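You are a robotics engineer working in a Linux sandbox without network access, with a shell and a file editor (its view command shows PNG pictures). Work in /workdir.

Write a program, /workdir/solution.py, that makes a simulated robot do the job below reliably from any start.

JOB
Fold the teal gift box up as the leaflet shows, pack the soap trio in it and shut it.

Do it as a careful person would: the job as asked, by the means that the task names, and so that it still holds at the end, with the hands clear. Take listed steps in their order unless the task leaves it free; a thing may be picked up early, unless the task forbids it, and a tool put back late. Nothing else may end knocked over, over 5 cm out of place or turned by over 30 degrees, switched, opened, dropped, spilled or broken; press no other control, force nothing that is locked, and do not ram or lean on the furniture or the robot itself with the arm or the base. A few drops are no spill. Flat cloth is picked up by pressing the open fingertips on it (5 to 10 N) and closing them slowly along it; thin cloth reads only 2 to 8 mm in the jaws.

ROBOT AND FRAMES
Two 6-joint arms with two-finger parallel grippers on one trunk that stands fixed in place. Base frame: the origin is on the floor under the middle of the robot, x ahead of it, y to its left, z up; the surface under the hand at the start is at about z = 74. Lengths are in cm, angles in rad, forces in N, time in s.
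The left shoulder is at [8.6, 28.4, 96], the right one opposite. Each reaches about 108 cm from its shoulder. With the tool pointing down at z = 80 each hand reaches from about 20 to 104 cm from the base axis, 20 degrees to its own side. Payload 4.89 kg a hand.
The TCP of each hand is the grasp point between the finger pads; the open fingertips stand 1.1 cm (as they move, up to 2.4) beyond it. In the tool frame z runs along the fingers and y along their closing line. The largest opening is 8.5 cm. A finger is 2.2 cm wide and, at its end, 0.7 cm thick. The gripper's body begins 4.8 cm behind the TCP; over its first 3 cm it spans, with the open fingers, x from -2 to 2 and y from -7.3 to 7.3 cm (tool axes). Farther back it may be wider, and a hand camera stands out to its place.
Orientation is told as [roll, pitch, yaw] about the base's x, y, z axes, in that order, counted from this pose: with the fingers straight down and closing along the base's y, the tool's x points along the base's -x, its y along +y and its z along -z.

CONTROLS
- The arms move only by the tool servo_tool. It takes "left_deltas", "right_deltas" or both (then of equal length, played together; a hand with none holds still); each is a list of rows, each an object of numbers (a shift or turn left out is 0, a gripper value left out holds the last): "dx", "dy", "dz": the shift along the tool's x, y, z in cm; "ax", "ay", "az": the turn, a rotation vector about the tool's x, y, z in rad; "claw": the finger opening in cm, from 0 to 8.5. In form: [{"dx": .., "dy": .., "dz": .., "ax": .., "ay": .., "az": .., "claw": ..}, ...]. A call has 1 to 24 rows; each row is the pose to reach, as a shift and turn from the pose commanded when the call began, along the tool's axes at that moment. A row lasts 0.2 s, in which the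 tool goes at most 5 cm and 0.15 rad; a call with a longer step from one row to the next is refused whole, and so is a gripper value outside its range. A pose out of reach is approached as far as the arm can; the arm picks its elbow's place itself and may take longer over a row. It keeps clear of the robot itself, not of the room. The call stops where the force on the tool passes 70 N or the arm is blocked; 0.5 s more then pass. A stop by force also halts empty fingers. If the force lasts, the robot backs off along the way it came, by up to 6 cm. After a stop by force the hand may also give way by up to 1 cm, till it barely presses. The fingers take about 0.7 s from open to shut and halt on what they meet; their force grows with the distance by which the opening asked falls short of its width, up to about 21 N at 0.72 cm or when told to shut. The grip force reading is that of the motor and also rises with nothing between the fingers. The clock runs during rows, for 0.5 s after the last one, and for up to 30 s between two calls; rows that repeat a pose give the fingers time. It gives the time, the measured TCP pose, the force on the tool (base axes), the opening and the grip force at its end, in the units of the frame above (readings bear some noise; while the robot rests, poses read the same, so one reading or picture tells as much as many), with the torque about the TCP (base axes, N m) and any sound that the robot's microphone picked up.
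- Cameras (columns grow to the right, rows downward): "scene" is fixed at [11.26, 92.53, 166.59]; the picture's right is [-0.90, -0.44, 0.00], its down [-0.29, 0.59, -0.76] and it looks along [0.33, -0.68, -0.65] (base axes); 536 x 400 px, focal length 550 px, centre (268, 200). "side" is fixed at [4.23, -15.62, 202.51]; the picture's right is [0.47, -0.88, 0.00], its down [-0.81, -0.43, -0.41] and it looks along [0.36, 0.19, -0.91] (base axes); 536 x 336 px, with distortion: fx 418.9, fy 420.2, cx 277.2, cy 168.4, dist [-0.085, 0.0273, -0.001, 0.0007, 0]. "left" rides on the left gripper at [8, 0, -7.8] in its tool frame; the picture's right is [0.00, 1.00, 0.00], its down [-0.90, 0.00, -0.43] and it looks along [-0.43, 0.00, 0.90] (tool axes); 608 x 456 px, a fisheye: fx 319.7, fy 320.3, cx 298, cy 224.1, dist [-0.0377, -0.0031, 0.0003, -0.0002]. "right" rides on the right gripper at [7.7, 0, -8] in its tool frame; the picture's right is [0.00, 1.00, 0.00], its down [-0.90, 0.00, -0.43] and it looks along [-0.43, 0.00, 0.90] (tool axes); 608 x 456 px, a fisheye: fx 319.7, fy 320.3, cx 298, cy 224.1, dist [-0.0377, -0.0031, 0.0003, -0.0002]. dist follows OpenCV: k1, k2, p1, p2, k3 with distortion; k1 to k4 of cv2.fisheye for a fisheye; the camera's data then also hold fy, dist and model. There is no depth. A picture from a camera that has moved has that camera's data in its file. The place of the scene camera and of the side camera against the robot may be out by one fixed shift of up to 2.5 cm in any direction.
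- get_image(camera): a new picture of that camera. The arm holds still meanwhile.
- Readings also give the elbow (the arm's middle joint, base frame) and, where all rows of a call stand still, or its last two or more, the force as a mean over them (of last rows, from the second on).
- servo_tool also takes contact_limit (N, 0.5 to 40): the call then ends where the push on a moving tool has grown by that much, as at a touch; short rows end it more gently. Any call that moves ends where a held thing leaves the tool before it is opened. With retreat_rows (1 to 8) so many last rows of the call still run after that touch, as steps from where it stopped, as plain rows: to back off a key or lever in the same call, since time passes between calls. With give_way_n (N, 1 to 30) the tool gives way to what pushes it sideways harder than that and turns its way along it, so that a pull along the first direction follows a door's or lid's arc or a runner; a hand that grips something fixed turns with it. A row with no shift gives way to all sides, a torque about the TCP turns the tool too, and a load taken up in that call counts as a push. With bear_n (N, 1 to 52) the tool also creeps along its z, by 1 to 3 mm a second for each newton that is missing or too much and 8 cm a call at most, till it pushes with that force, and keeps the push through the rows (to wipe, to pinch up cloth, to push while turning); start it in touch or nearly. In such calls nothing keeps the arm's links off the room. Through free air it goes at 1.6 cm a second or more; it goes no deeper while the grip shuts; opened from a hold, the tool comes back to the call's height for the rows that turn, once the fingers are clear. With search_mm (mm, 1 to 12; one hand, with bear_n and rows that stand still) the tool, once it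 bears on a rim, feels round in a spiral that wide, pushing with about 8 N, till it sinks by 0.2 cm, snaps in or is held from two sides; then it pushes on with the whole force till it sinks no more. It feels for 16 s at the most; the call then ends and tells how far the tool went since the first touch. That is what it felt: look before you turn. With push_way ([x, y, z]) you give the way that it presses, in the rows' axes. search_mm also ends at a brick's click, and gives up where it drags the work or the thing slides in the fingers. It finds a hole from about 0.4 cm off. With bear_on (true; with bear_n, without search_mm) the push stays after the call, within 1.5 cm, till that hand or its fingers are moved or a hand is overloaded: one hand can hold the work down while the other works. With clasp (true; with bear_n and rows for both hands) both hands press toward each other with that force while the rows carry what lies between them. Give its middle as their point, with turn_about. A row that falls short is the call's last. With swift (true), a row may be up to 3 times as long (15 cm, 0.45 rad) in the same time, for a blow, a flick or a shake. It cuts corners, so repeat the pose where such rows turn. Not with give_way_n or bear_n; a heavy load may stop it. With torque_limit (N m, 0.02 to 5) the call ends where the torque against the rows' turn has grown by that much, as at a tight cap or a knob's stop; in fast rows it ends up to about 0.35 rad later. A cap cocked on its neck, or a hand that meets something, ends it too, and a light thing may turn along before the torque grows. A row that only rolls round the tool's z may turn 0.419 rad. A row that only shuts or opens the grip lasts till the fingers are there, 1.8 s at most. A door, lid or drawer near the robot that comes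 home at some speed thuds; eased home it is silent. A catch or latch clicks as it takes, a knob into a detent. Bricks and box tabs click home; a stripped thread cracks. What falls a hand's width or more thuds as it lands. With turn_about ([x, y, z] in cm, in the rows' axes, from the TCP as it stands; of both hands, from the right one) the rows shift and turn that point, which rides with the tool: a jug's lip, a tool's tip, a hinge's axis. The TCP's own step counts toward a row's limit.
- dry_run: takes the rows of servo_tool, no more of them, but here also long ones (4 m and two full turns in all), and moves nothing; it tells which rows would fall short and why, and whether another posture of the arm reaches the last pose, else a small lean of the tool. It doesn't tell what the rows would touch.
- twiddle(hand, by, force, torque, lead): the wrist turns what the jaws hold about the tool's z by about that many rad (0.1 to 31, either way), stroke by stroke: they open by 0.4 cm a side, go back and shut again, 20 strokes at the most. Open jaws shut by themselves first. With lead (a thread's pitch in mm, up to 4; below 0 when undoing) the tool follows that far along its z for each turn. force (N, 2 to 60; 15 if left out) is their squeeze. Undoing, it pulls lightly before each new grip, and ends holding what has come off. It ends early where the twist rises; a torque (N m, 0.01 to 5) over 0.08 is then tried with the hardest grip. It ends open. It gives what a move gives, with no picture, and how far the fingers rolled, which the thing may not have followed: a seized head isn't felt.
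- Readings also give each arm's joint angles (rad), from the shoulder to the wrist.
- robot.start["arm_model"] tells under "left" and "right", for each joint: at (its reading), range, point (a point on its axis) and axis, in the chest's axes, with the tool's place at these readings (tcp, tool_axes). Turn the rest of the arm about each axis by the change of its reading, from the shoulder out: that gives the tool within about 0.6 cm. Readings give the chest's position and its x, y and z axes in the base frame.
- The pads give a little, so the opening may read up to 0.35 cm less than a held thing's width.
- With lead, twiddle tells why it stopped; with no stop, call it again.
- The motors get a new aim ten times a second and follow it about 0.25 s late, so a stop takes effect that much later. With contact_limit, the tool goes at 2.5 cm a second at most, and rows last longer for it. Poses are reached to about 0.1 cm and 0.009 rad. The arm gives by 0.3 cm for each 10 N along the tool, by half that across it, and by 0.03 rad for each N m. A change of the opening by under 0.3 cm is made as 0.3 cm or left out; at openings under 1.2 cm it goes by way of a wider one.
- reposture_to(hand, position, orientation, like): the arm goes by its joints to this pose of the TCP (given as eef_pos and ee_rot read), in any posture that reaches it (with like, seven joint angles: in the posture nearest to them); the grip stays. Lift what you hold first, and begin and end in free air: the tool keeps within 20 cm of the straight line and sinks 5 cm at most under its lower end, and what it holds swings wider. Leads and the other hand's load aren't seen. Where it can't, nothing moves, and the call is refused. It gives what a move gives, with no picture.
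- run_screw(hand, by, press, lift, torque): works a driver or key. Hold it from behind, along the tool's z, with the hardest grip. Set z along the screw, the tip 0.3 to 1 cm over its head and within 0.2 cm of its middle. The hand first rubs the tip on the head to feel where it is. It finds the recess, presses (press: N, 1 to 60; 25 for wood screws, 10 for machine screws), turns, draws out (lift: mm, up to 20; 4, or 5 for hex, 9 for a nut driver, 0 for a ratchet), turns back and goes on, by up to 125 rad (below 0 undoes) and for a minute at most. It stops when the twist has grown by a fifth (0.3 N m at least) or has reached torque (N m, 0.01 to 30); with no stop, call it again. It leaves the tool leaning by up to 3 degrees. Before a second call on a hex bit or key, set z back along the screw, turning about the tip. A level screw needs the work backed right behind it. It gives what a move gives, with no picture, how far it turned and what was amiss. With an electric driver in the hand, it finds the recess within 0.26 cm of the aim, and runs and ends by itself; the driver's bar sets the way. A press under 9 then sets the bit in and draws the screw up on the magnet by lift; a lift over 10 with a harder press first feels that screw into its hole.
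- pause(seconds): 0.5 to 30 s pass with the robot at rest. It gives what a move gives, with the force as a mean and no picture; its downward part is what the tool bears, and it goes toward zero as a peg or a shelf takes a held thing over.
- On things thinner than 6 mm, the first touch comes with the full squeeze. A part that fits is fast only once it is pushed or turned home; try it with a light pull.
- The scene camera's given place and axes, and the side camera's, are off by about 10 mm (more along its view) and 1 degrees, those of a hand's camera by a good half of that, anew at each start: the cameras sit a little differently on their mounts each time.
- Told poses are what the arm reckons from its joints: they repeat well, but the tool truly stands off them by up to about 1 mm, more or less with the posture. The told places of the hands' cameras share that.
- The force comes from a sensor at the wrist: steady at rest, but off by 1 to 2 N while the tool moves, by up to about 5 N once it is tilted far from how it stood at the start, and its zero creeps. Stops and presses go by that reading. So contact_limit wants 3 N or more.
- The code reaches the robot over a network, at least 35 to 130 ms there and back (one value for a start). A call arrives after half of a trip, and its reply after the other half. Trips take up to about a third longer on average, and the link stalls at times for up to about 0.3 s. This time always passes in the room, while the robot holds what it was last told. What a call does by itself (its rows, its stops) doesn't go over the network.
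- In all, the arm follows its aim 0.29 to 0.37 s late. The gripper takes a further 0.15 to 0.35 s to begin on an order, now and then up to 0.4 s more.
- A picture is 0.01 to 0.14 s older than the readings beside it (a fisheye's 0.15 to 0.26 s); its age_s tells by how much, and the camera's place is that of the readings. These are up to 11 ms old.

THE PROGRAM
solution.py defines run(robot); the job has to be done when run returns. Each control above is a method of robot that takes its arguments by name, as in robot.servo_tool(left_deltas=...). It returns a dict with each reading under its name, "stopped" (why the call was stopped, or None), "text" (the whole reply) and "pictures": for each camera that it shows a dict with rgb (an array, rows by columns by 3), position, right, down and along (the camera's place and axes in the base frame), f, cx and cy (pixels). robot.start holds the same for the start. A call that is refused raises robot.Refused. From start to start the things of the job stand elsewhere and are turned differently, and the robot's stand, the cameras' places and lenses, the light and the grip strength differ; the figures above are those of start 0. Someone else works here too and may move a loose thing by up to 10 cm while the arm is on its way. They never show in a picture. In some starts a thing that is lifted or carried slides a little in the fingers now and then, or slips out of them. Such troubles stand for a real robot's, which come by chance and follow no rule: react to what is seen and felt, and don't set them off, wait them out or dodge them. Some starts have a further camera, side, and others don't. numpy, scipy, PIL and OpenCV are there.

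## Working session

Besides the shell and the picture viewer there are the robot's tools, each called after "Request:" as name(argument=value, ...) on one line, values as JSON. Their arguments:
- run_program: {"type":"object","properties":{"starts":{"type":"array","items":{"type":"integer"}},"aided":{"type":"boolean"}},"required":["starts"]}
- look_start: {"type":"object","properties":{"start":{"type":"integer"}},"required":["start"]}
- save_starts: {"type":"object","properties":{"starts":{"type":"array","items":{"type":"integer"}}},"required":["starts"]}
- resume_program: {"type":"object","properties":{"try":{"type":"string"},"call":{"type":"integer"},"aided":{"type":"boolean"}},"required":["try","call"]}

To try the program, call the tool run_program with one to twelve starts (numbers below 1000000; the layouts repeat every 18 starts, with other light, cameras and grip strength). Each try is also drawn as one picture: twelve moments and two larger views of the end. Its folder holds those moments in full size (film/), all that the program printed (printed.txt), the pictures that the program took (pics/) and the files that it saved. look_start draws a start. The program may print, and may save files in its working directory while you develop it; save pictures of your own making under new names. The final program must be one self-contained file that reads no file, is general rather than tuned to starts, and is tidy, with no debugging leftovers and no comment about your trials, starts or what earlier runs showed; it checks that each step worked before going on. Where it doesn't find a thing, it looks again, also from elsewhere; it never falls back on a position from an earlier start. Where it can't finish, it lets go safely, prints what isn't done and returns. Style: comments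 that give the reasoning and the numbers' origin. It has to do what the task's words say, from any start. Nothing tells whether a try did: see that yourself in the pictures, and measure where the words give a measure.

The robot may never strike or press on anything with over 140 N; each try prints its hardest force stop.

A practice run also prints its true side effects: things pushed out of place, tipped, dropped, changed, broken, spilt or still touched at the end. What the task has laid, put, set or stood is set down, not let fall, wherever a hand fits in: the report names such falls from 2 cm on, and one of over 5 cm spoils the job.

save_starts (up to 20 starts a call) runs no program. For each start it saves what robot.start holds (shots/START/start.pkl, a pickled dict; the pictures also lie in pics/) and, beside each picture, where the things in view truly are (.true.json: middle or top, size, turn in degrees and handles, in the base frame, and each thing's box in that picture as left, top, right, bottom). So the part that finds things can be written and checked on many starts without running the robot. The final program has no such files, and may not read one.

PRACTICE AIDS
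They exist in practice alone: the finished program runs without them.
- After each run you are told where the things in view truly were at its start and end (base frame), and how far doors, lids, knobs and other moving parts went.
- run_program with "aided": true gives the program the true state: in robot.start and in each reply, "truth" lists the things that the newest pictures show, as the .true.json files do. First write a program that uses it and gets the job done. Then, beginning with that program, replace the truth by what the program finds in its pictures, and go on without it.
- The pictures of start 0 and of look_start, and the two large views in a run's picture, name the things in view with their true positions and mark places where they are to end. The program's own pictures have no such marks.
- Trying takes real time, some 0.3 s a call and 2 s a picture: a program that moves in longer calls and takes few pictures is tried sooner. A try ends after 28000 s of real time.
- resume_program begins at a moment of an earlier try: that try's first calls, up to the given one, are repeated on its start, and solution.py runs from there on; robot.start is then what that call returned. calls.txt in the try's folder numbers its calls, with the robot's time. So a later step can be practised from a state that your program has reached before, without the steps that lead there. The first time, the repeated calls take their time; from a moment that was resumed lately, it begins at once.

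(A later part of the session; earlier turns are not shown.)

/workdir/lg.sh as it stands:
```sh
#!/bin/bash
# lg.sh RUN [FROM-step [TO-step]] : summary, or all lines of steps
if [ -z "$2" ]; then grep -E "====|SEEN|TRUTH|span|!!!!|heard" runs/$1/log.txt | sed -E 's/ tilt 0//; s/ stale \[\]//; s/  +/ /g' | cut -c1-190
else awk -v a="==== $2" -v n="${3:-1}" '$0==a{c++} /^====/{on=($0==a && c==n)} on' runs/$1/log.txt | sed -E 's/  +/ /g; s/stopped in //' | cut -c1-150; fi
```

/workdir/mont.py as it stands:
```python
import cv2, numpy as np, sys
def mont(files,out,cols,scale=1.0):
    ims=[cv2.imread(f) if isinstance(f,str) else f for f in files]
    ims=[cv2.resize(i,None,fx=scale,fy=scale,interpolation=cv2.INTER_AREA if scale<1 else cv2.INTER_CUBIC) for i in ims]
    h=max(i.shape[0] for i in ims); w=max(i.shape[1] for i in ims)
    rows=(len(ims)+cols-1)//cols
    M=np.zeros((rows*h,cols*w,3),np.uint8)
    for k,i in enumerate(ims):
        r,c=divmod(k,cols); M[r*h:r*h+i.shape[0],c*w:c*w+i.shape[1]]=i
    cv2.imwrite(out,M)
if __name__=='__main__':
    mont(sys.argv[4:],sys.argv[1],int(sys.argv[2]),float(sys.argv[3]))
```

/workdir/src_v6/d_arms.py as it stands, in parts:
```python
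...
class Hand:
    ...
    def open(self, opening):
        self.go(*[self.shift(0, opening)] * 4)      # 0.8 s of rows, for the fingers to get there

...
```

```bash
cd /workdir; for r in 082_start326 082_start329; do ./lg.sh $r "right side wall" | grep -E "close_side|pin" | cut -c1-130; echo; done
```

```text
 [218] pin:638 l p=[ 3.03 -0.83 9.79] F=[-0.1 -0.2 1.3] w=0.0 
 [219] pin:639 l p=[ 3.07 -0.75 3.5 ] F=[ 0. 0. -0.3] w=0.0 
 [220] pin:643 l p=[ 3.03 -0.8 2.92] F=[-0.4 0.3 0.9] w=0.0 
 [221] pin:644 l p=[ 3.03 -0.81 2.83] F=[ 1.9 -4.1 29.6] w=0.0 
 [245] close_side_wall:927 <l [ 3.26 -0.76 2.79] [ 5. -5. 30.]> r p=[21.12 -1.19 6.16] F=[ 0.2 -1.4 -2.1] w=4.99 
 [246] close_side_wall:930 <l [ 3.26 -0.76 2.79] [ 4. -4. 30.]> r p=[ 8.68 -1.2 6.98] F=[ 2.6 -0.2 0.5] w=4.99 
 [247] close_side_wall:932 <l [ 3.26 -0.76 2.79] [ 4. -4. 30.]> r p=[ 7.91 -1.18 6.57] F=[1.8 1.6 0.8] w=4.71 
 [248] close_side_wall:932 <l [ 3.26 -0.75 2.79] [ 4. -4. 30.]> r p=[ 7.26 -1.17 5.84] F=[0.5 2.1 3.4] w=4.49 
 [249] close_side_wall:932 <l [ 3.25 -0.75 2.79] [ 4. -4. 30.]> r p=[ 7.69 -1.21 4.31] F=[-1.3 1.2 4.8] w=3.47 
 [250] close_side_wall:932 <l [ 3.25 -0.75 2.79] [ 4. -4. 30.]> r p=[ 8.12 -1.21 3.94] F=[-2.3 1.4 3.3] w=2.69 
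 [251] close_side_wall:932 <l [ 3.21 -0.76 2.79] [ 2. -4. 30.]> r p=[ 8.47 -1.14 4.07] F=[-7.7 0.3 3.6] w=2.16 
 [252] close_side_wall:932 <l [ 3.16 -0.76 2.8 ] [ 2. -4. 30.]> r p=[ 9.05 -1.15 4.18] F=[-0.6 0.8 8.9] w=0.92 
 [253] close_side_wall:943 <l [ 3.16 -0.76 2.8 ] [ 2. -3. 29.]> r p=[ 9.09 -1.13 4.04] F=[ 2.6 -5.1 33.5] w=0.97 ['heard: click, c
 [254] close_side_wall:944 <l [ 3.16 -0.76 2.8 ] [ 2. -4. 30.]> r p=[ 9.09 -1.12 4.02] F=[-0.8 1.6 5.1] w=0.97 
 [255] close_side_wall:945 <l [ 3.16 -0.76 2.8 ] [ 2. -4. 30.]> r p=[ 9.09 -1.14 4.04] F=[-0.2 1.6 2.2] w=3.04 
 [256] close_side_wall:946 <l [ 3.16 -0.76 2.8 ] [ 2. -4. 30.]> r p=[ 9.11 -1.13 10.01] F=[-0.4 1.3 1.8] w=3.04 
 [257] close_side_wall:949 <l [ 3.16 -0.75 2.8 ] [ 2. -4. 30.]> r p=[ 8.75 -1.17 9.86] F=[ 0.4 -0.2 0.6] w=0.0 
 [258] close_side_wall:950 <l [ 3.16 -0.75 2.8 ] [ 1. -4. 30.]> r p=[ 8.86 -1.24 8.16] F=[-0.4 0.2 0.4] w=0.0 
 [259] close_side_wall:951 <l [ 3.15 -0.75 2.8 ] [ 2. -3. 29.]> r p=[ 8.77 -1.19 7.92] F=[-0.2 -3.8 16.8] w=0.0 
 [260] close_side_wall:952 <l [ 3.15 -0.75 2.8 ] [ 2. -4. 30.]> r p=[ 8.82 -1.25 11.36] F=[-0.8 -0. 0.1] w=0.0 
 [262] unpin:654 l p=[ 3.4 -0.89 11.47] F=[-0.1 -0.3 -0.2] w=0.0 

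 [221] pin:638 l p=[ 3.06 -0.84 9.9 ] F=[ 0.4 0.4 -1.2] w=0.0 
 [222] pin:639 l p=[ 2.98 -0.81 3.49] F=[-0.1 0.1 0.1] w=0.0 
 [223] pin:643 l p=[ 3.03 -0.71 2.94] F=[-0.2 -0.2 0.9] w=0.0 
 [224] pin:644 l p=[ 3.07 -0.72 2.79] F=[ 1.7 -5.4 32. ] w=0.0 
 [248] close_side_wall:927 <l [ 3.17 -0.69 2.81] [ 6. -4. 29.]> r p=[21.2 -1.19 6.22] F=[1. 0.7 2.4] w=4.99 
 [249] close_side_wall:930 <l [ 3.17 -0.69 2.81] [ 6. -3. 29.]> r p=[ 8.72 -1.26 6.95] F=[ 1.5 -0.1 -0.3] w=4.96 
 [250] close_side_wall:932 <l [ 3.17 -0.69 2.81] [ 5. -3. 29.]> r p=[ 7.92 -1.26 6.59] F=[ 1. -1.3 -1.3] w=4.59 
 [251] close_side_wall:932 <l [ 3.17 -0.68 2.81] [ 5. -3. 29.]> r p=[ 7.32 -1.28 5.86] F=[-0.4 -1. -1.4] w=4.31 
 [252] close_side_wall:932 <l [ 3.16 -0.68 2.81] [ 5. -3. 29.]> r p=[ 7.66 -1.22 4.29] F=[-1.6 -0.1 -0.7] w=3.69 
 [253] close_side_wall:932 <l [ 3.16 -0.68 2.81] [ 5. -3. 29.]> r p=[ 8.09 -1.3 3.95] F=[-2.9 -1.7 -1.8] w=2.73 
 [254] close_side_wall:932 <l [ 3.07 -0.66 2.81] [ 1. -3. 28.]> r p=[ 8.43 -1.25 4.06] F=[-10.5 0.2 -1.5] w=2.17 
 [255] close_side_wall:932 <l [ 3.04 -0.66 2.81] [ 0. -2. 31.]> r p=[ 8.87 -1.23 4.17] F=[-6.7 1. 1.4] w=1.33 
 [256] close_side_wall:940 <l [ 3.04 -0.66 2.81] [ 0. -2. 31.]> r p=[ 9.02 -1.29 4. ] F=[-4. 0.5 -7.4] w=0.93 
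 [257] close_side_wall:943 <l [ 3.04 -0.66 2.81] [ 1. -1. 30.]> r p=[ 9.01 -1.29 3.99] F=[ 2. -4.5 17.1] w=0.93 
 [258] close_side_wall:944 <l [ 3.04 -0.66 2.81] [ 1. -2. 30.]> r p=[ 9.02 -1.29 3.98] F=[-2.2 2.7 -2.7] w=0.93 
 [259] close_side_wall:945 <l [ 3.04 -0.66 2.81] [ 1. -2. 31.]> r p=[ 9.02 -1.32 4. ] F=[-0.9 -0.7 -2.7] w=3.04 ['heard: click, cl
 [260] close_side_wall:946 <l [ 3.04 -0.66 2.81] [ 1. -2. 31.]> r p=[ 9.05 -1.42 9.98] F=[-0.5 -1.1 -3.3] w=3.04 
 [261] close_side_wall:949 <l [ 3.04 -0.66 2.81] [ 1. -2. 31.]> r p=[ 8.73 -1.15 9.9 ] F=[-0. 0.3 0.8] w=0.0 
 [262] close_side_wall:950 <l [ 3.04 -0.66 2.81] [ 0. -2. 31.]> r p=[ 8.83 -1.19 8.14] F=[-0. 0.4 0.4] w=0.0 
 [263] close_side_wall:951 <l [ 3.04 -0.66 2.81] [ 0. -1. 30.]> r p=[ 8.8 -1.2 7.92] F=[-0.6 -4.7 18.6] w=0.0 
 [264] close_side_wall:952 <l [ 3.04 -0.66 2.81] [ 0. -2. 31.]> r p=[ 8.91 -1.22 11.33] F=[-0.3 -0.5 0.1] w=0.0 
 [266] unpin:654 l p=[ 3.17 -0.87 11.52] F=[-0. -0.2 -0.9] w=0.0 
```

```bash
cd /workdir; ls runs/085_start411/pics/*right*.png | tail -22 | tr '\n' ' '; echo; ls runs/085_start413/pics/*right*.png | tail -18 | tr '\n' ' '; echo; ls runs/085_start409/film
```

```text
runs/085_start411/pics/252_right.png runs/085_start411/pics/265_right.png runs/085_start411/pics/271_right.png runs/085_start411/pics/321_right.png runs/085_start411/pics/375_right.png runs/085_start411/pics/381_right.png runs/085_start411/pics/393_right.png runs/085_start411/pics/396_right.png runs/085_start411/pics/405_right.png runs/085_start411/pics/408_right.png runs/085_start411/pics/421_right.png runs/085_start411/pics/428_right.png runs/085_start411/pics/431_right.png runs/085_start411/pics/445_right.png runs/085_start411/pics/451_right.png runs/085_start411/pics/457_right.png runs/085_start411/pics/472_right.png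 runs/085_start411/pics/478_right.png runs/085_start411/pics/490_right.png runs/085_start411/pics/508_right.png runs/085_start411/pics/525_right.png runs/085_start411/pics/531_right.png 
runs/085_start413/pics/247_right.png runs/085_start413/pics/253_right.png runs/085_start413/pics/300_right.png runs/085_start413/pics/352_right.png runs/085_start413/pics/359_right.png runs/085_start413/pics/370_right.png runs/085_start413/pics/373_right.png runs/085_start413/pics/391_right.png runs/085_start413/pics/394_right.png runs/085_start413/pics/408_right.png runs/085_start413/pics/414_right.png runs/085_start413/pics/420_right.png runs/085_start413/pics/435_right.png runs/085_start413/pics/442_right.png runs/085_start413/pics/453_right.png runs/085_start413/pics/471_right.png runs/085_start413/pics/488_right.png runs/085_start413/pics/493_right.png 
00_0s.png
01_36s.png
02_64s.png
03_102s.png
04_156s.png
05_219s.png
06_282s.png
07_393s.png
08_542s.png
09_706s.png
10_785s.png
11_889s.png
```

```bash
cd /workdir; python3 - <<'EOF'
import re
for s in ('085_start409','085_start410','075_start321','085_start412'):
    L=[l.split() for l in open(f'runs/{s}/calls.txt')]
    t0=0; out=[]
    for l in L:
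        n,t,k=int(l[0]),float(l[1]),l[3]
        out.append((n,t,t-t0,k)); t0=t
    # runs of calls between pictures
    segs=[];cur=[]
    for o in out:
        if o[3]=='get_image':
            if len(cur)>3: segs.append(cur)
            cur=[]
        else: cur.append(o)
    print(s)
    for g in segs:
        if 380<g[0][1]<660 and len(g)>16: print('  ',g[0][0],f't={g[0][1]:.0f}',len(g),' '.join(('P' if o[3]=='pause' else '')+f'{o[2]:.1f}' for o in g))
EOF
```

```text
085_start409
   219 t=445 34 3.2 1.1 3.1 2.2 1.6 0.9 0.9 2.9 3.7 3.7 3.9 1.6 2.0 1.6 1.3 0.9 1.4 P5.5 1.5 2.5 1.4 1.7 4.1 1.3 2.0 1.8 1.6 1.0 2.4 1.9 1.5 1.9 1.9 P1.1
   262 t=529 20 1.8 4.1 1.3 1.3 1.8 1.6 1.7 1.6 2.6 0.9 2.8 1.1 1.6 1.3 1.9 1.1 1.7 1.9 1.9 P1.1
   291 t=579 40 3.2 1.1 3.1 2.1 1.5 0.9 0.9 2.9 3.7 3.9 3.9 1.5 2.0 1.5 1.3 0.9 P5.6 1.5 2.1 1.5 1.7 4.1 2.3 1.3 2.0 1.6 1.6 1.5 1.9 0.9 2.6 1.1 1.6 1.3 1.9 1.1 1.7 4.2 2.0 P1.1
085_start410
   221 t=465 33 3.3 1.3 3.2 2.1 1.6 1.0 1.1 3.0 3.8 3.8 4.2 1.6 1.4 1.6 1.4 1.0 P5.6 1.6 2.2 1.6 1.8 4.2 1.3 2.4 1.8 1.7 1.0 3.5 2.0 1.6 2.0 2.0 P1.2
   263 t=551 20 1.9 4.2 1.4 1.5 1.2 1.7 1.6 1.7 2.0 1.0 2.0 1.3 1.6 1.4 2.1 1.2 1.9 2.0 2.0 P1.1
   292 t=602 40 3.3 1.2 3.2 2.0 1.6 1.2 1.0 3.0 3.8 3.8 4.2 1.6 1.4 1.6 2.3 1.0 P5.6 1.6 2.1 1.4 2.0 4.2 1.3 2.1 1.8 1.6 1.7 1.7 2.0 1.0 2.6 1.3 1.6 1.4 2.0 1.2 1.8 3.8 1.2 P1.2
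075_start321
   232 t=447 35 2.9 1.1 3.0 2.1 1.5 0.8 0.9 0.8 2.8 3.7 3.6 4.1 1.4 1.9 1.4 1.8 1.6 0.9 P5.5 1.4 2.1 1.2 1.7 4.0 1.2 2.1 1.6 1.5 1.0 1.8 2.7 1.5 1.8 1.8 P1.1
   276 t=529 20 1.6 4.1 1.2 2.7 1.6 1.4 1.5 0.8 1.8 0.9 2.0 1.0 1.5 1.2 1.8 1.1 2.5 1.8 2.7 P1.0
   305 t=577 40 3.1 1.0 3.1 2.1 1.4 0.8 0.9 2.8 3.7 3.6 3.9 2.0 1.2 1.4 1.3 0.8 P5.6 1.4 2.0 1.4 1.8 4.1 2.0 1.3 1.6 1.4 1.4 0.9 1.8 0.9 2.8 1.1 1.4 2.1 1.8 1.0 1.7 3.6 1.1 P1.0
085_start412
   236 t=477 42 3.2 1.1 3.2 2.0 1.6 0.9 1.0 0.9 3.0 3.7 3.8 3.9 1.6 2.0 1.6 1.5 1.5 1.0 P5.5 1.6 2.1 1.5 2.7 4.2 1.3 1.4 1.8 1.6 1.7 1.9 1.9 1.0 2.1 1.1 1.7 1.3 2.0 1.1 1.8 2.0 2.9 P1.1
   287 t=576 40 3.3 1.1 3.2 2.0 1.5 1.0 1.0 2.9 3.8 3.7 3.9 2.5 1.4 1.6 2.0 1.0 P5.5 1.6 2.1 2.3 2.7 4.1 1.4 2.0 1.2 1.6 1.7 1.6 1.9 1.0 2.6 1.1 1.6 1.4 2.0 1.1 1.9 3.8 1.1 P1.1
```

```bash
cd /workdir; p=runs/085_start411/pics; q=runs/085_start413/pics; python3 mont.py v/a.png 4 0.55 $p/396_right.png $p/405_right.png $p/408_right.png $p/421_right.png $p/428_right.png $p/431_right.png $p/445_right.png $p/451_right.png $q/373_right.png $q/391_right.png $q/394_right.png $q/408_right.png
```

```text
(no output)
```

View /workdir/v/a.png

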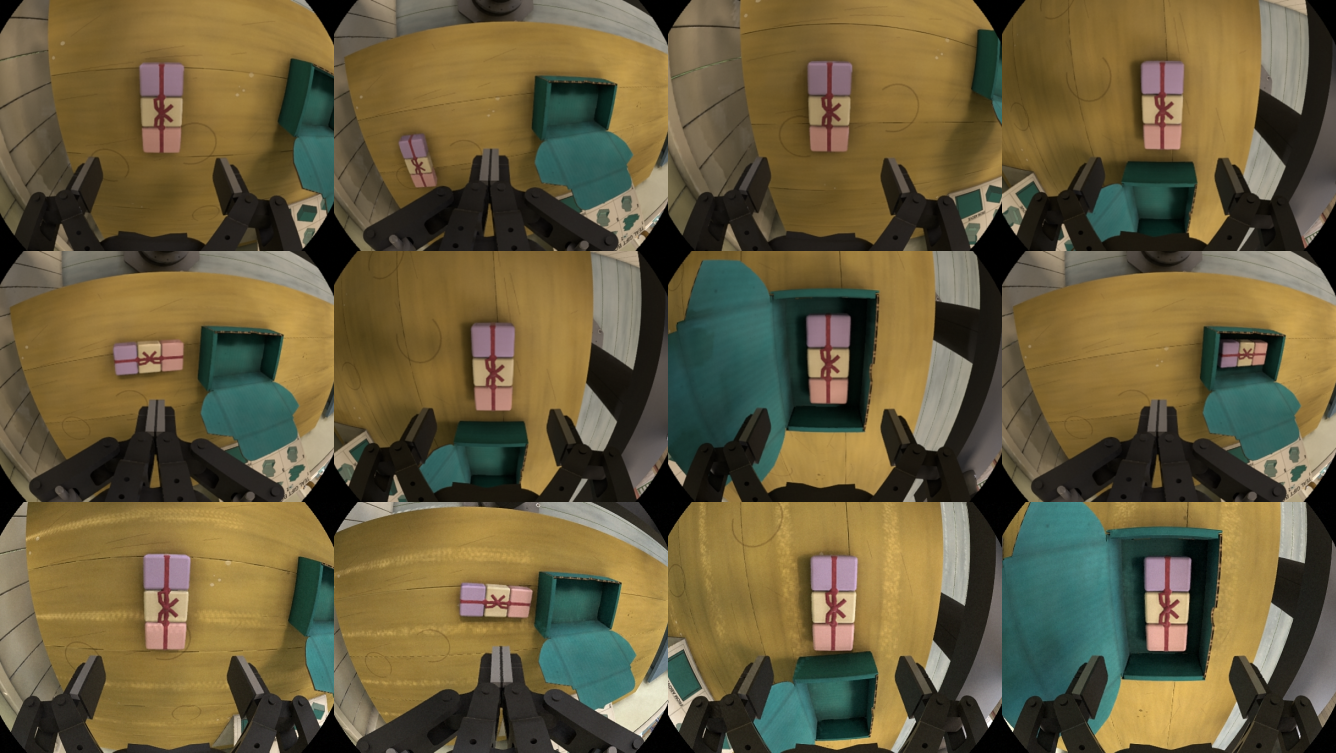

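```bash
cd /workdir; cmp solution.py final_084.py && echo same; ./mk.py from=082_start326 "first=right side wall" >/dev/null; python3 - <<'EOF'
# where the right side wall step begins in the unaided tries
for s in ('085_start409','085_start410'):
    L=[l.split() for l in open(f'/workdir/runs/{s}/calls.txt')]
    print(s,[(l[0],l[3][:5]) for l in L[203:222]])
EOF
ls runs/085_start409/pics/*.json | sed -n '1,200p' | xargs -n1 basename | tr '\n' ' ' | cut -c1-900
```

```text
same
085_start409 [('204', 'servo'), ('205', 'servo'), ('206', 'servo'), ('207', 'servo'), ('208', 'servo'), ('209', 'pause'), ('210', 'get_i'), ('211', 'pause'), ('212', 'get_i'), ('213', 'servo'), ('214', 'servo'), ('215', 'servo'), ('216', 'servo'), ('217', 'pause'), ('218', 'get_i'), ('219', 'servo'), ('220', 'servo'), ('221', 'servo'), ('222', 'servo')]
085_start410 [('204', 'servo'), ('205', 'pause'), ('206', 'servo'), ('207', 'servo'), ('208', 'servo'), ('209', 'servo'), ('210', 'servo'), ('211', 'pause'), ('212', 'get_i'), ('213', 'pause'), ('214', 'get_i'), ('215', 'servo'), ('216', 'servo'), ('217', 'servo'), ('218', 'servo'), ('219', 'pause'), ('220', 'get_i'), ('221', 'servo'), ('222', 'servo')]
000_left.json 000_right.json 000_scene.json 000_side.json 003_left.json 005_right.json 009_left.json 011_right.json 015_right.json 029_right.json 033_left.json 035_right.json 046_left.json 048_right.json 052_left.json 054_right.json 058_left.json 060_right.json 063_left.json 066_right.json 069_left.json 071_right.json 079_right.json 101_left.json 103_right.json 111_right.json 130_left.json 132_right.json 139_right.json 175_left.json 177_right.json 184_right.json 200_left.json 202_right.json 209_left.json 225_left.json 227_right.json 233_right.json 249_left.json 251_right.json 258_right.json 295_left.json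 298_right.json 304_right.json 326_left.json 328_right.json 335_left.json 378_left.json 380_right.json 386_right.json 396_left.json 398_right.json 401_right.json 410_left.json 417_right.json 421_left.json 423_right.json 429_right.json 442_left.json 444_right.json 451_right.json 460_left.j
```

```bash
cd /workdir; cat > solution.py <<'EOF'
def show(tag, r):
    print(tag, r.get('stopped'), *[f"{k}={r[k]}" for k in ('left_eef_pos','left_ee_rot','left_contact_force','left_moment','right_eef_pos','right_contact_force','right_width') if k in r])
def run(robot):
    show('start', robot.start)
    show('way5', robot.servo_tool(right_deltas=[{'dy': -0.5, 'dz': -0.035, 'claw': 1.7}]))
    show('pause', robot.pause(seconds=0.5))
    for c in ('scene', 'left', 'right'):
        robot.get_image(camera=c)
EOF
```

```text
(no output)
```

Request:
resume_program(try="085_start409", call=245)

```text
start 409: the program ran to its end; ended at 503 s after 5 calls; force stops 1, the hardest at 70 N; side effects: soap box is still touched; soap box right side is still touched; soap box right inner is still touched; picture: runs/086_start409/film.png
truly, at the start (base frame, cm): teal gift box middle [38.1, 16.4, 74.1], turned -96.0 degrees; soap trio middle [63.5, -7.1, 75.4], turned -12.0 degrees; teal gift box inside top [38.5, 16.4, 74.3], turned -96.0 degrees; teal gift box right lid wing middle [53.5, 4.6, 74.1], turned to 0.0 degrees (shut 90.0, open 0.0); teal gift box left back ear middle [47.5, 26.9, 74.1], turned to 0.0 degrees (shut 90.0, open 0.0); teal gift box left lid wing middle [55.7, 24.7, 74.1], turned to 0.0 degrees (shut 90.0, open 0.0); teal gift box right back ear middle [45.0, 4.1, 74.1], turned to 0.0 degrees (shut 90.0, open 0.0); teal gift box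 left inner wall middle [40.1, 34.2, 74.1], turned to 0.0 degrees (shut 90.0, open 0.0); teal gift box left wall top middle [39.7, 31.3, 74.1], turned to 0.0 degrees (shut 90.0, open 0.0); teal gift box left outer wall middle [39.4, 28.3, 74.1], turned to -0.0 degrees (shut 90.0, open 0.0); teal gift box right inner wall middle [36.2, -1.4, 74.1], turned to 0.0 degrees (shut 90.0, open 0.0); teal gift box right wall top middle [36.5, 1.5, 74.1], turned to 0.0 degrees (shut 90.0, open 0.0); teal gift box back wall middle [46.4, 15.5, 74.1], turned to -0.0 degrees (shut 90.0, open 0.0); teal gift box lid middle [54.5, 14.6, 74.1], turned to -0.0 degrees (shut 90.0, open 0.0); teal gift box tuck flap middle [62.2, 13.8, 74.1], turned to -0.0 degrees (shut 90.0, open 0.0); teal gift box right outer wall middle [36.8, 4.5, 74.1], turned to -0.0 degrees (shut 90.0, open 0.0)
truly, at the end (base frame, cm): teal gift box middle [43.7, 1.3, 74.1], turned -87.0 degrees; soap trio middle [46.9, -29.4, 75.4], turned 0.0 degrees; teal gift box inside top [44.1, 1.3, 74.3], turned -87.0 degrees; teal gift box right inner wall middle [44.1, -6.5, 77.0], turned to 66.4 degrees (shut 90.0, open 0.0); teal gift box right wall top middle [44.2, -7.8, 79.4], turned to 94.4 degrees (shut 90.0, open 0.0); teal gift box right outer wall middle [44.2, -8.1, 76.8], turned to 88.9 degrees (shut 90.0, open 0.0); teal gift box right front ear middle [41.0, -7.9, 76.7], turned to 89.4 degrees (shut 90.0, open 0.0); teal gift box right back ear middle [47.3, -7.6, 76.6], turned to 89.5 degrees (shut 90.0, open 0.0); teal gift box front wall middle [38.0, 1.0, 76.8], turned to 89.3 degrees (shut 90.0, open 0.0); teal gift box left front ear middle [40.0, 10.2, 76.7], turned to 87.2 degrees (shut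 90.0, open 0.0); teal gift box left back ear middle [46.4, 10.5, 76.6], turned to 88.2 degrees (shut 90.0, open 0.0); teal gift box back wall middle [49.3, 1.6, 76.8], turned to 91.0 degrees (shut 90.0, open 0.0); teal gift box left outer wall middle [43.1, 13.3, 74.2], turned to 0.1 degrees (shut 90.0, open 0.0); teal gift box right lid wing middle [49.5, -8.5, 85.1], turned to 0.2 degrees (shut 90.0, open 0.0); teal gift box lid middle [49.1, 1.6, 84.9], turned to 1.1 degrees (shut 90.0, open 0.0); teal gift box left wall top middle [43.0, 16.3, 74.2], turned to -0.4 degrees (shut 90.0, open 0.0)
truly, parts that move: teal gift box right lid wing turns from 90 (shut) to 0 (open) degrees: 0 at the start, 0 to 0.2 on the way, 0.2 at the end; teal gift box left back ear turns from 90 (shut) to 0 (open) degrees: 0 at the start, -47.6 to 154.9 on the way, 88.2 at the end; teal gift box left lid wing turns from 90 (shut) to 0 (open) degrees: 0 at the start, 0 to 0.2 on the way, 0.2 at the end; teal gift box right back ear turns from 90 (shut) to 0 (open) degrees: 0 at the start, -47.6 to 157.6 on the way, 89.5 at the end; teal gift box left inner wall turns from 90 (shut) to 0 (open) degrees: 0 at the start, 0 to 2.4 on the way, 0.4 at the end; teal gift box left wall top turns from 90 (shut) to 0 (open) degrees: 0 at the start, -0.4 to 1.6 on the way, -0.4 at the end; teal gift box left outer wall turns from 90 (shut) to 0 (open) degrees: -0 at the start, -3.9 to 1.4 on the way, 0.1 at the end; teal gift box right inner wall turns from 90 (shut) to 0 (open) degrees: 0 at the start, -20.8 to 71.9 on the way, 66.4 at the end
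start None left_eef_pos=[42.82, 4.5, 76.8] left_ee_rot=[-0.239, -0.395, -0.593] left_contact_force=[-4.0, 4.9, 28.1] left_moment=[0.09, 0.13, -0.01] right_eef_pos=[42.99, -6.95, 77.95] right_contact_force=[0.7, 1.7, 2.2] right_width=2.75
way5 stopped in row 1 (left hand): the force on the tool passed its limit at 70 N (the readings are from after the stop); the commanded pose is now the measured one left_eef_pos=[42.85, 4.48, 76.88] left_ee_rot=[-0.243, -0.395, -0.592] left_contact_force=[-1.5, 0.2, 2.5] left_moment=[0.02, 0.0, 0.03] right_eef_pos=[43.02, -7.23, 78.01] right_contact_force=[0.0, -2.8, 3.9] right_width=2.24
pause None left_eef_pos=[42.87, 4.5, 76.89] left_ee_rot=[-0.243, -0.395, -0.592] left_contact_force=[-0.9, 0.6, 1.9] left_moment=[-0.02, -0.05, 0.03] right_eef_pos=[43.03, -7.2, 78.01] right_contact_force=[1.9, -2.6, 2.7] right_width=2.24
```

```bash
cd /workdir; python3 mont.py v/a.png 3 0.8 $(ls runs/086_start409/pics/*.png | tail -3)
```

```text
(no output)
```

View /workdir/v/a.png

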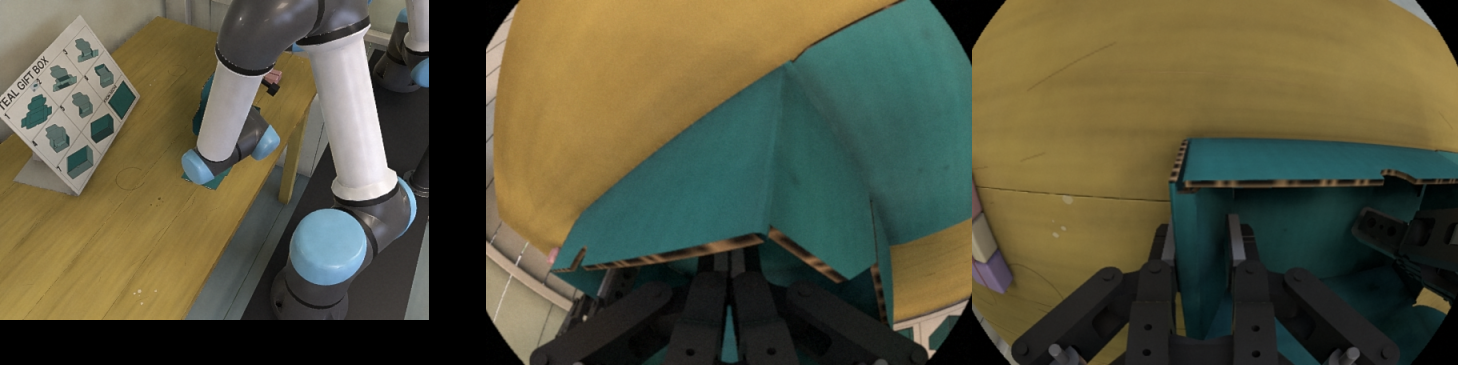

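```bash
cd /workdir; cat > solution.py <<'EOF'
def show(tag, r):
    print(tag, (r.get('stopped') or '')[:40], *[f"{r[k]}" for k in ('left_eef_pos','left_contact_force','right_eef_pos','right_contact_force','right_width') if k in r])
def run(robot):
    show('start', robot.start)
    show('way5', robot.servo_tool(right_deltas=[{'dy': -0.5*f, 'dz': -0.035*f, 'claw': 1.7} for f in (1/3, 2/3, 1)]))
    show('way6', robot.servo_tool(right_deltas=[{'dy': -0.375*f, 'claw': 0} for f in (0.5, 1)]))
EOF
```

```text
(no output)
```

Request:
resume_program(try="085_start409", call=245)

```text
start 409: the program ran to its end; ended at 504 s after 2 calls; force stops 0; side effects: soap box is still touched; soap box right side is still touched; soap box right inner is still touched; picture: runs/087_start409/film.png
truly, at the start (base frame, cm): teal gift box middle [38.1, 16.4, 74.1], turned -96.0 degrees; soap trio middle [63.5, -7.1, 75.4], turned -12.0 degrees; teal gift box inside top [38.5, 16.4, 74.3], turned -96.0 degrees; teal gift box right lid wing middle [53.5, 4.6, 74.1], turned to 0.0 degrees (shut 90.0, open 0.0); teal gift box left back ear middle [47.5, 26.9, 74.1], turned to 0.0 degrees (shut 90.0, open 0.0); teal gift box left lid wing middle [55.7, 24.7, 74.1], turned to 0.0 degrees (shut 90.0, open 0.0); teal gift box right back ear middle [45.0, 4.1, 74.1], turned to 0.0 degrees (shut 90.0, open 0.0); teal gift box left inner wall middle [40.1, 34.2, 74.1], turned to 0.0 degrees (shut 90.0, open 0.0); teal gift box left wall top middle [39.7, 31.3, 74.1], turned to 0.0 degrees (shut 90.0, open 0.0); teal gift box left outer wall middle [39.4, 28.3, 74.1], turned to -0.0 degrees (shut 90.0, open 0.0); teal gift box right inner wall middle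 [36.2, -1.4, 74.1], turned to 0.0 degrees (shut 90.0, open 0.0); teal gift box right wall top middle [36.5, 1.5, 74.1], turned to 0.0 degrees (shut 90.0, open 0.0); teal gift box back wall middle [46.4, 15.5, 74.1], turned to -0.0 degrees (shut 90.0, open 0.0); teal gift box lid middle [54.5, 14.6, 74.1], turned to -0.0 degrees (shut 90.0, open 0.0); teal gift box tuck flap middle [62.2, 13.8, 74.1], turned to -0.0 degrees (shut 90.0, open 0.0); teal gift box right outer wall middle [36.8, 4.5, 74.1], turned to -0.0 degrees (shut 90.0, open 0.0)
truly, at the end (base frame, cm): teal gift box middle [43.7, 1.3, 74.1], turned -87.0 degrees; soap trio middle [46.9, -29.4, 75.4], turned 0.0 degrees; teal gift box inside top [44.1, 1.3, 74.3], turned -87.0 degrees; teal gift box right inner wall middle [44.1, -7.4, 77.1], turned to 108.9 degrees (shut 90.0, open 0.0); teal gift box right outer wall middle [44.1, -8.0, 76.8], turned to 89.9 degrees (shut 90.0, open 0.0); teal gift box right wall top middle [44.1, -7.7, 79.6], turned to 71.2 degrees (shut 90.0, open 0.0); teal gift box right front ear middle [40.9, -7.9, 76.7], turned to 89.5 degrees (shut 90.0, open 0.0); teal gift box front wall middle [38.0, 1.0, 76.8], turned to 89.3 degrees (shut 90.0, open 0.0); teal gift box left front ear middle [40.0, 10.2, 76.7], turned to 87.2 degrees (shut 90.0, open 0.0); teal gift box back wall middle [49.3, 1.6, 76.8], turned to 91.0 degrees (shut 90.0, open 0.0); teal gift box left back ear middle [46.4, 10.5, 76.6], turned to 88.3 degrees (shut 90.0, open 0.0); teal gift box left outer wall middle [43.1, 13.3, 74.2], turned to 0.0 degrees (shut 90.0, open 0.0); teal gift box right lid wing middle [49.5, -8.6, 85.1], turned to 0.2 degrees (shut 90.0, open 0.0); teal gift box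 lid middle [49.0, 1.6, 84.9], turned to 1.1 degrees (shut 90.0, open 0.0); teal gift box left wall top middle [42.9, 16.3, 74.2], turned to -0.4 degrees (shut 90.0, open 0.0); teal gift box left lid wing middle [48.5, 11.7, 85.1], turned to 0.2 degrees (shut 90.0, open 0.0)
truly, parts that move: teal gift box right lid wing turns from 90 (shut) to 0 (open) degrees: 0 at the start, 0 to 0.2 on the way, 0.2 at the end; teal gift box left back ear turns from 90 (shut) to 0 (open) degrees: 0 at the start, 0 to 88.3 on the way, 88.3 at the end; teal gift box left lid wing turns from 90 (shut) to 0 (open) degrees: 0 at the start, 0 to 0.2 on the way, 0.2 at the end; teal gift box right back ear turns from 90 (shut) to 0 (open) degrees: 0 at the start, 0 to 0 on the way, 0 at the end; teal gift box left inner wall turns from 90 (shut) to 0 (open) degrees: 0 at the start, 0 to 0 on the way, 0 at the end; teal gift box left wall top turns from 90 (shut) to 0 (open) degrees: 0 at the start, -0.4 to 0 on the way, -0.4 at the end; teal gift box left outer wall turns from 90 (shut) to 0 (open) degrees: -0 at the start, -0 to 0.1 on the way, 0 at the end; teal gift box right inner wall turns from 90 (shut) to 0 (open) degrees: 0 at the start, 0 to 108.9 on the way, 108.9 at the end
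start  [42.82, 4.5, 76.8] [-4.0, 4.9, 28.1] [42.99, -6.95, 77.95] [0.7, 1.7, 2.2] 2.75
way5  [42.84, 4.43, 76.8] [-5.3, 3.3, 30.8] [43.01, -7.24, 77.95] [0.2, 8.2, 0.3] 2.11
way6  [42.86, 4.39, 76.8] [-5.2, 3.0, 30.7] [43.04, -7.81, 78.12] [0.1, 3.2, 4.7] 0.92
```

```bash
cd /workdir; ./mk.py final; cmp solution.py final_084.py && cmp solution.py runs/085_start417/solution.py && echo "identical to the tested file"; awk 'length>100' solution.py | wc -l; grep -n -i -E "open\(|truth|\.json|pickle|debug|TODO|start [0-9]" solution.py
```

```text
identical to the tested file
0
551:    def open(self, opening):
836:    worker.open(8.5)
921:    hand.open(4)
945:    hand.open(3)
1300:            hand.open(0)
```

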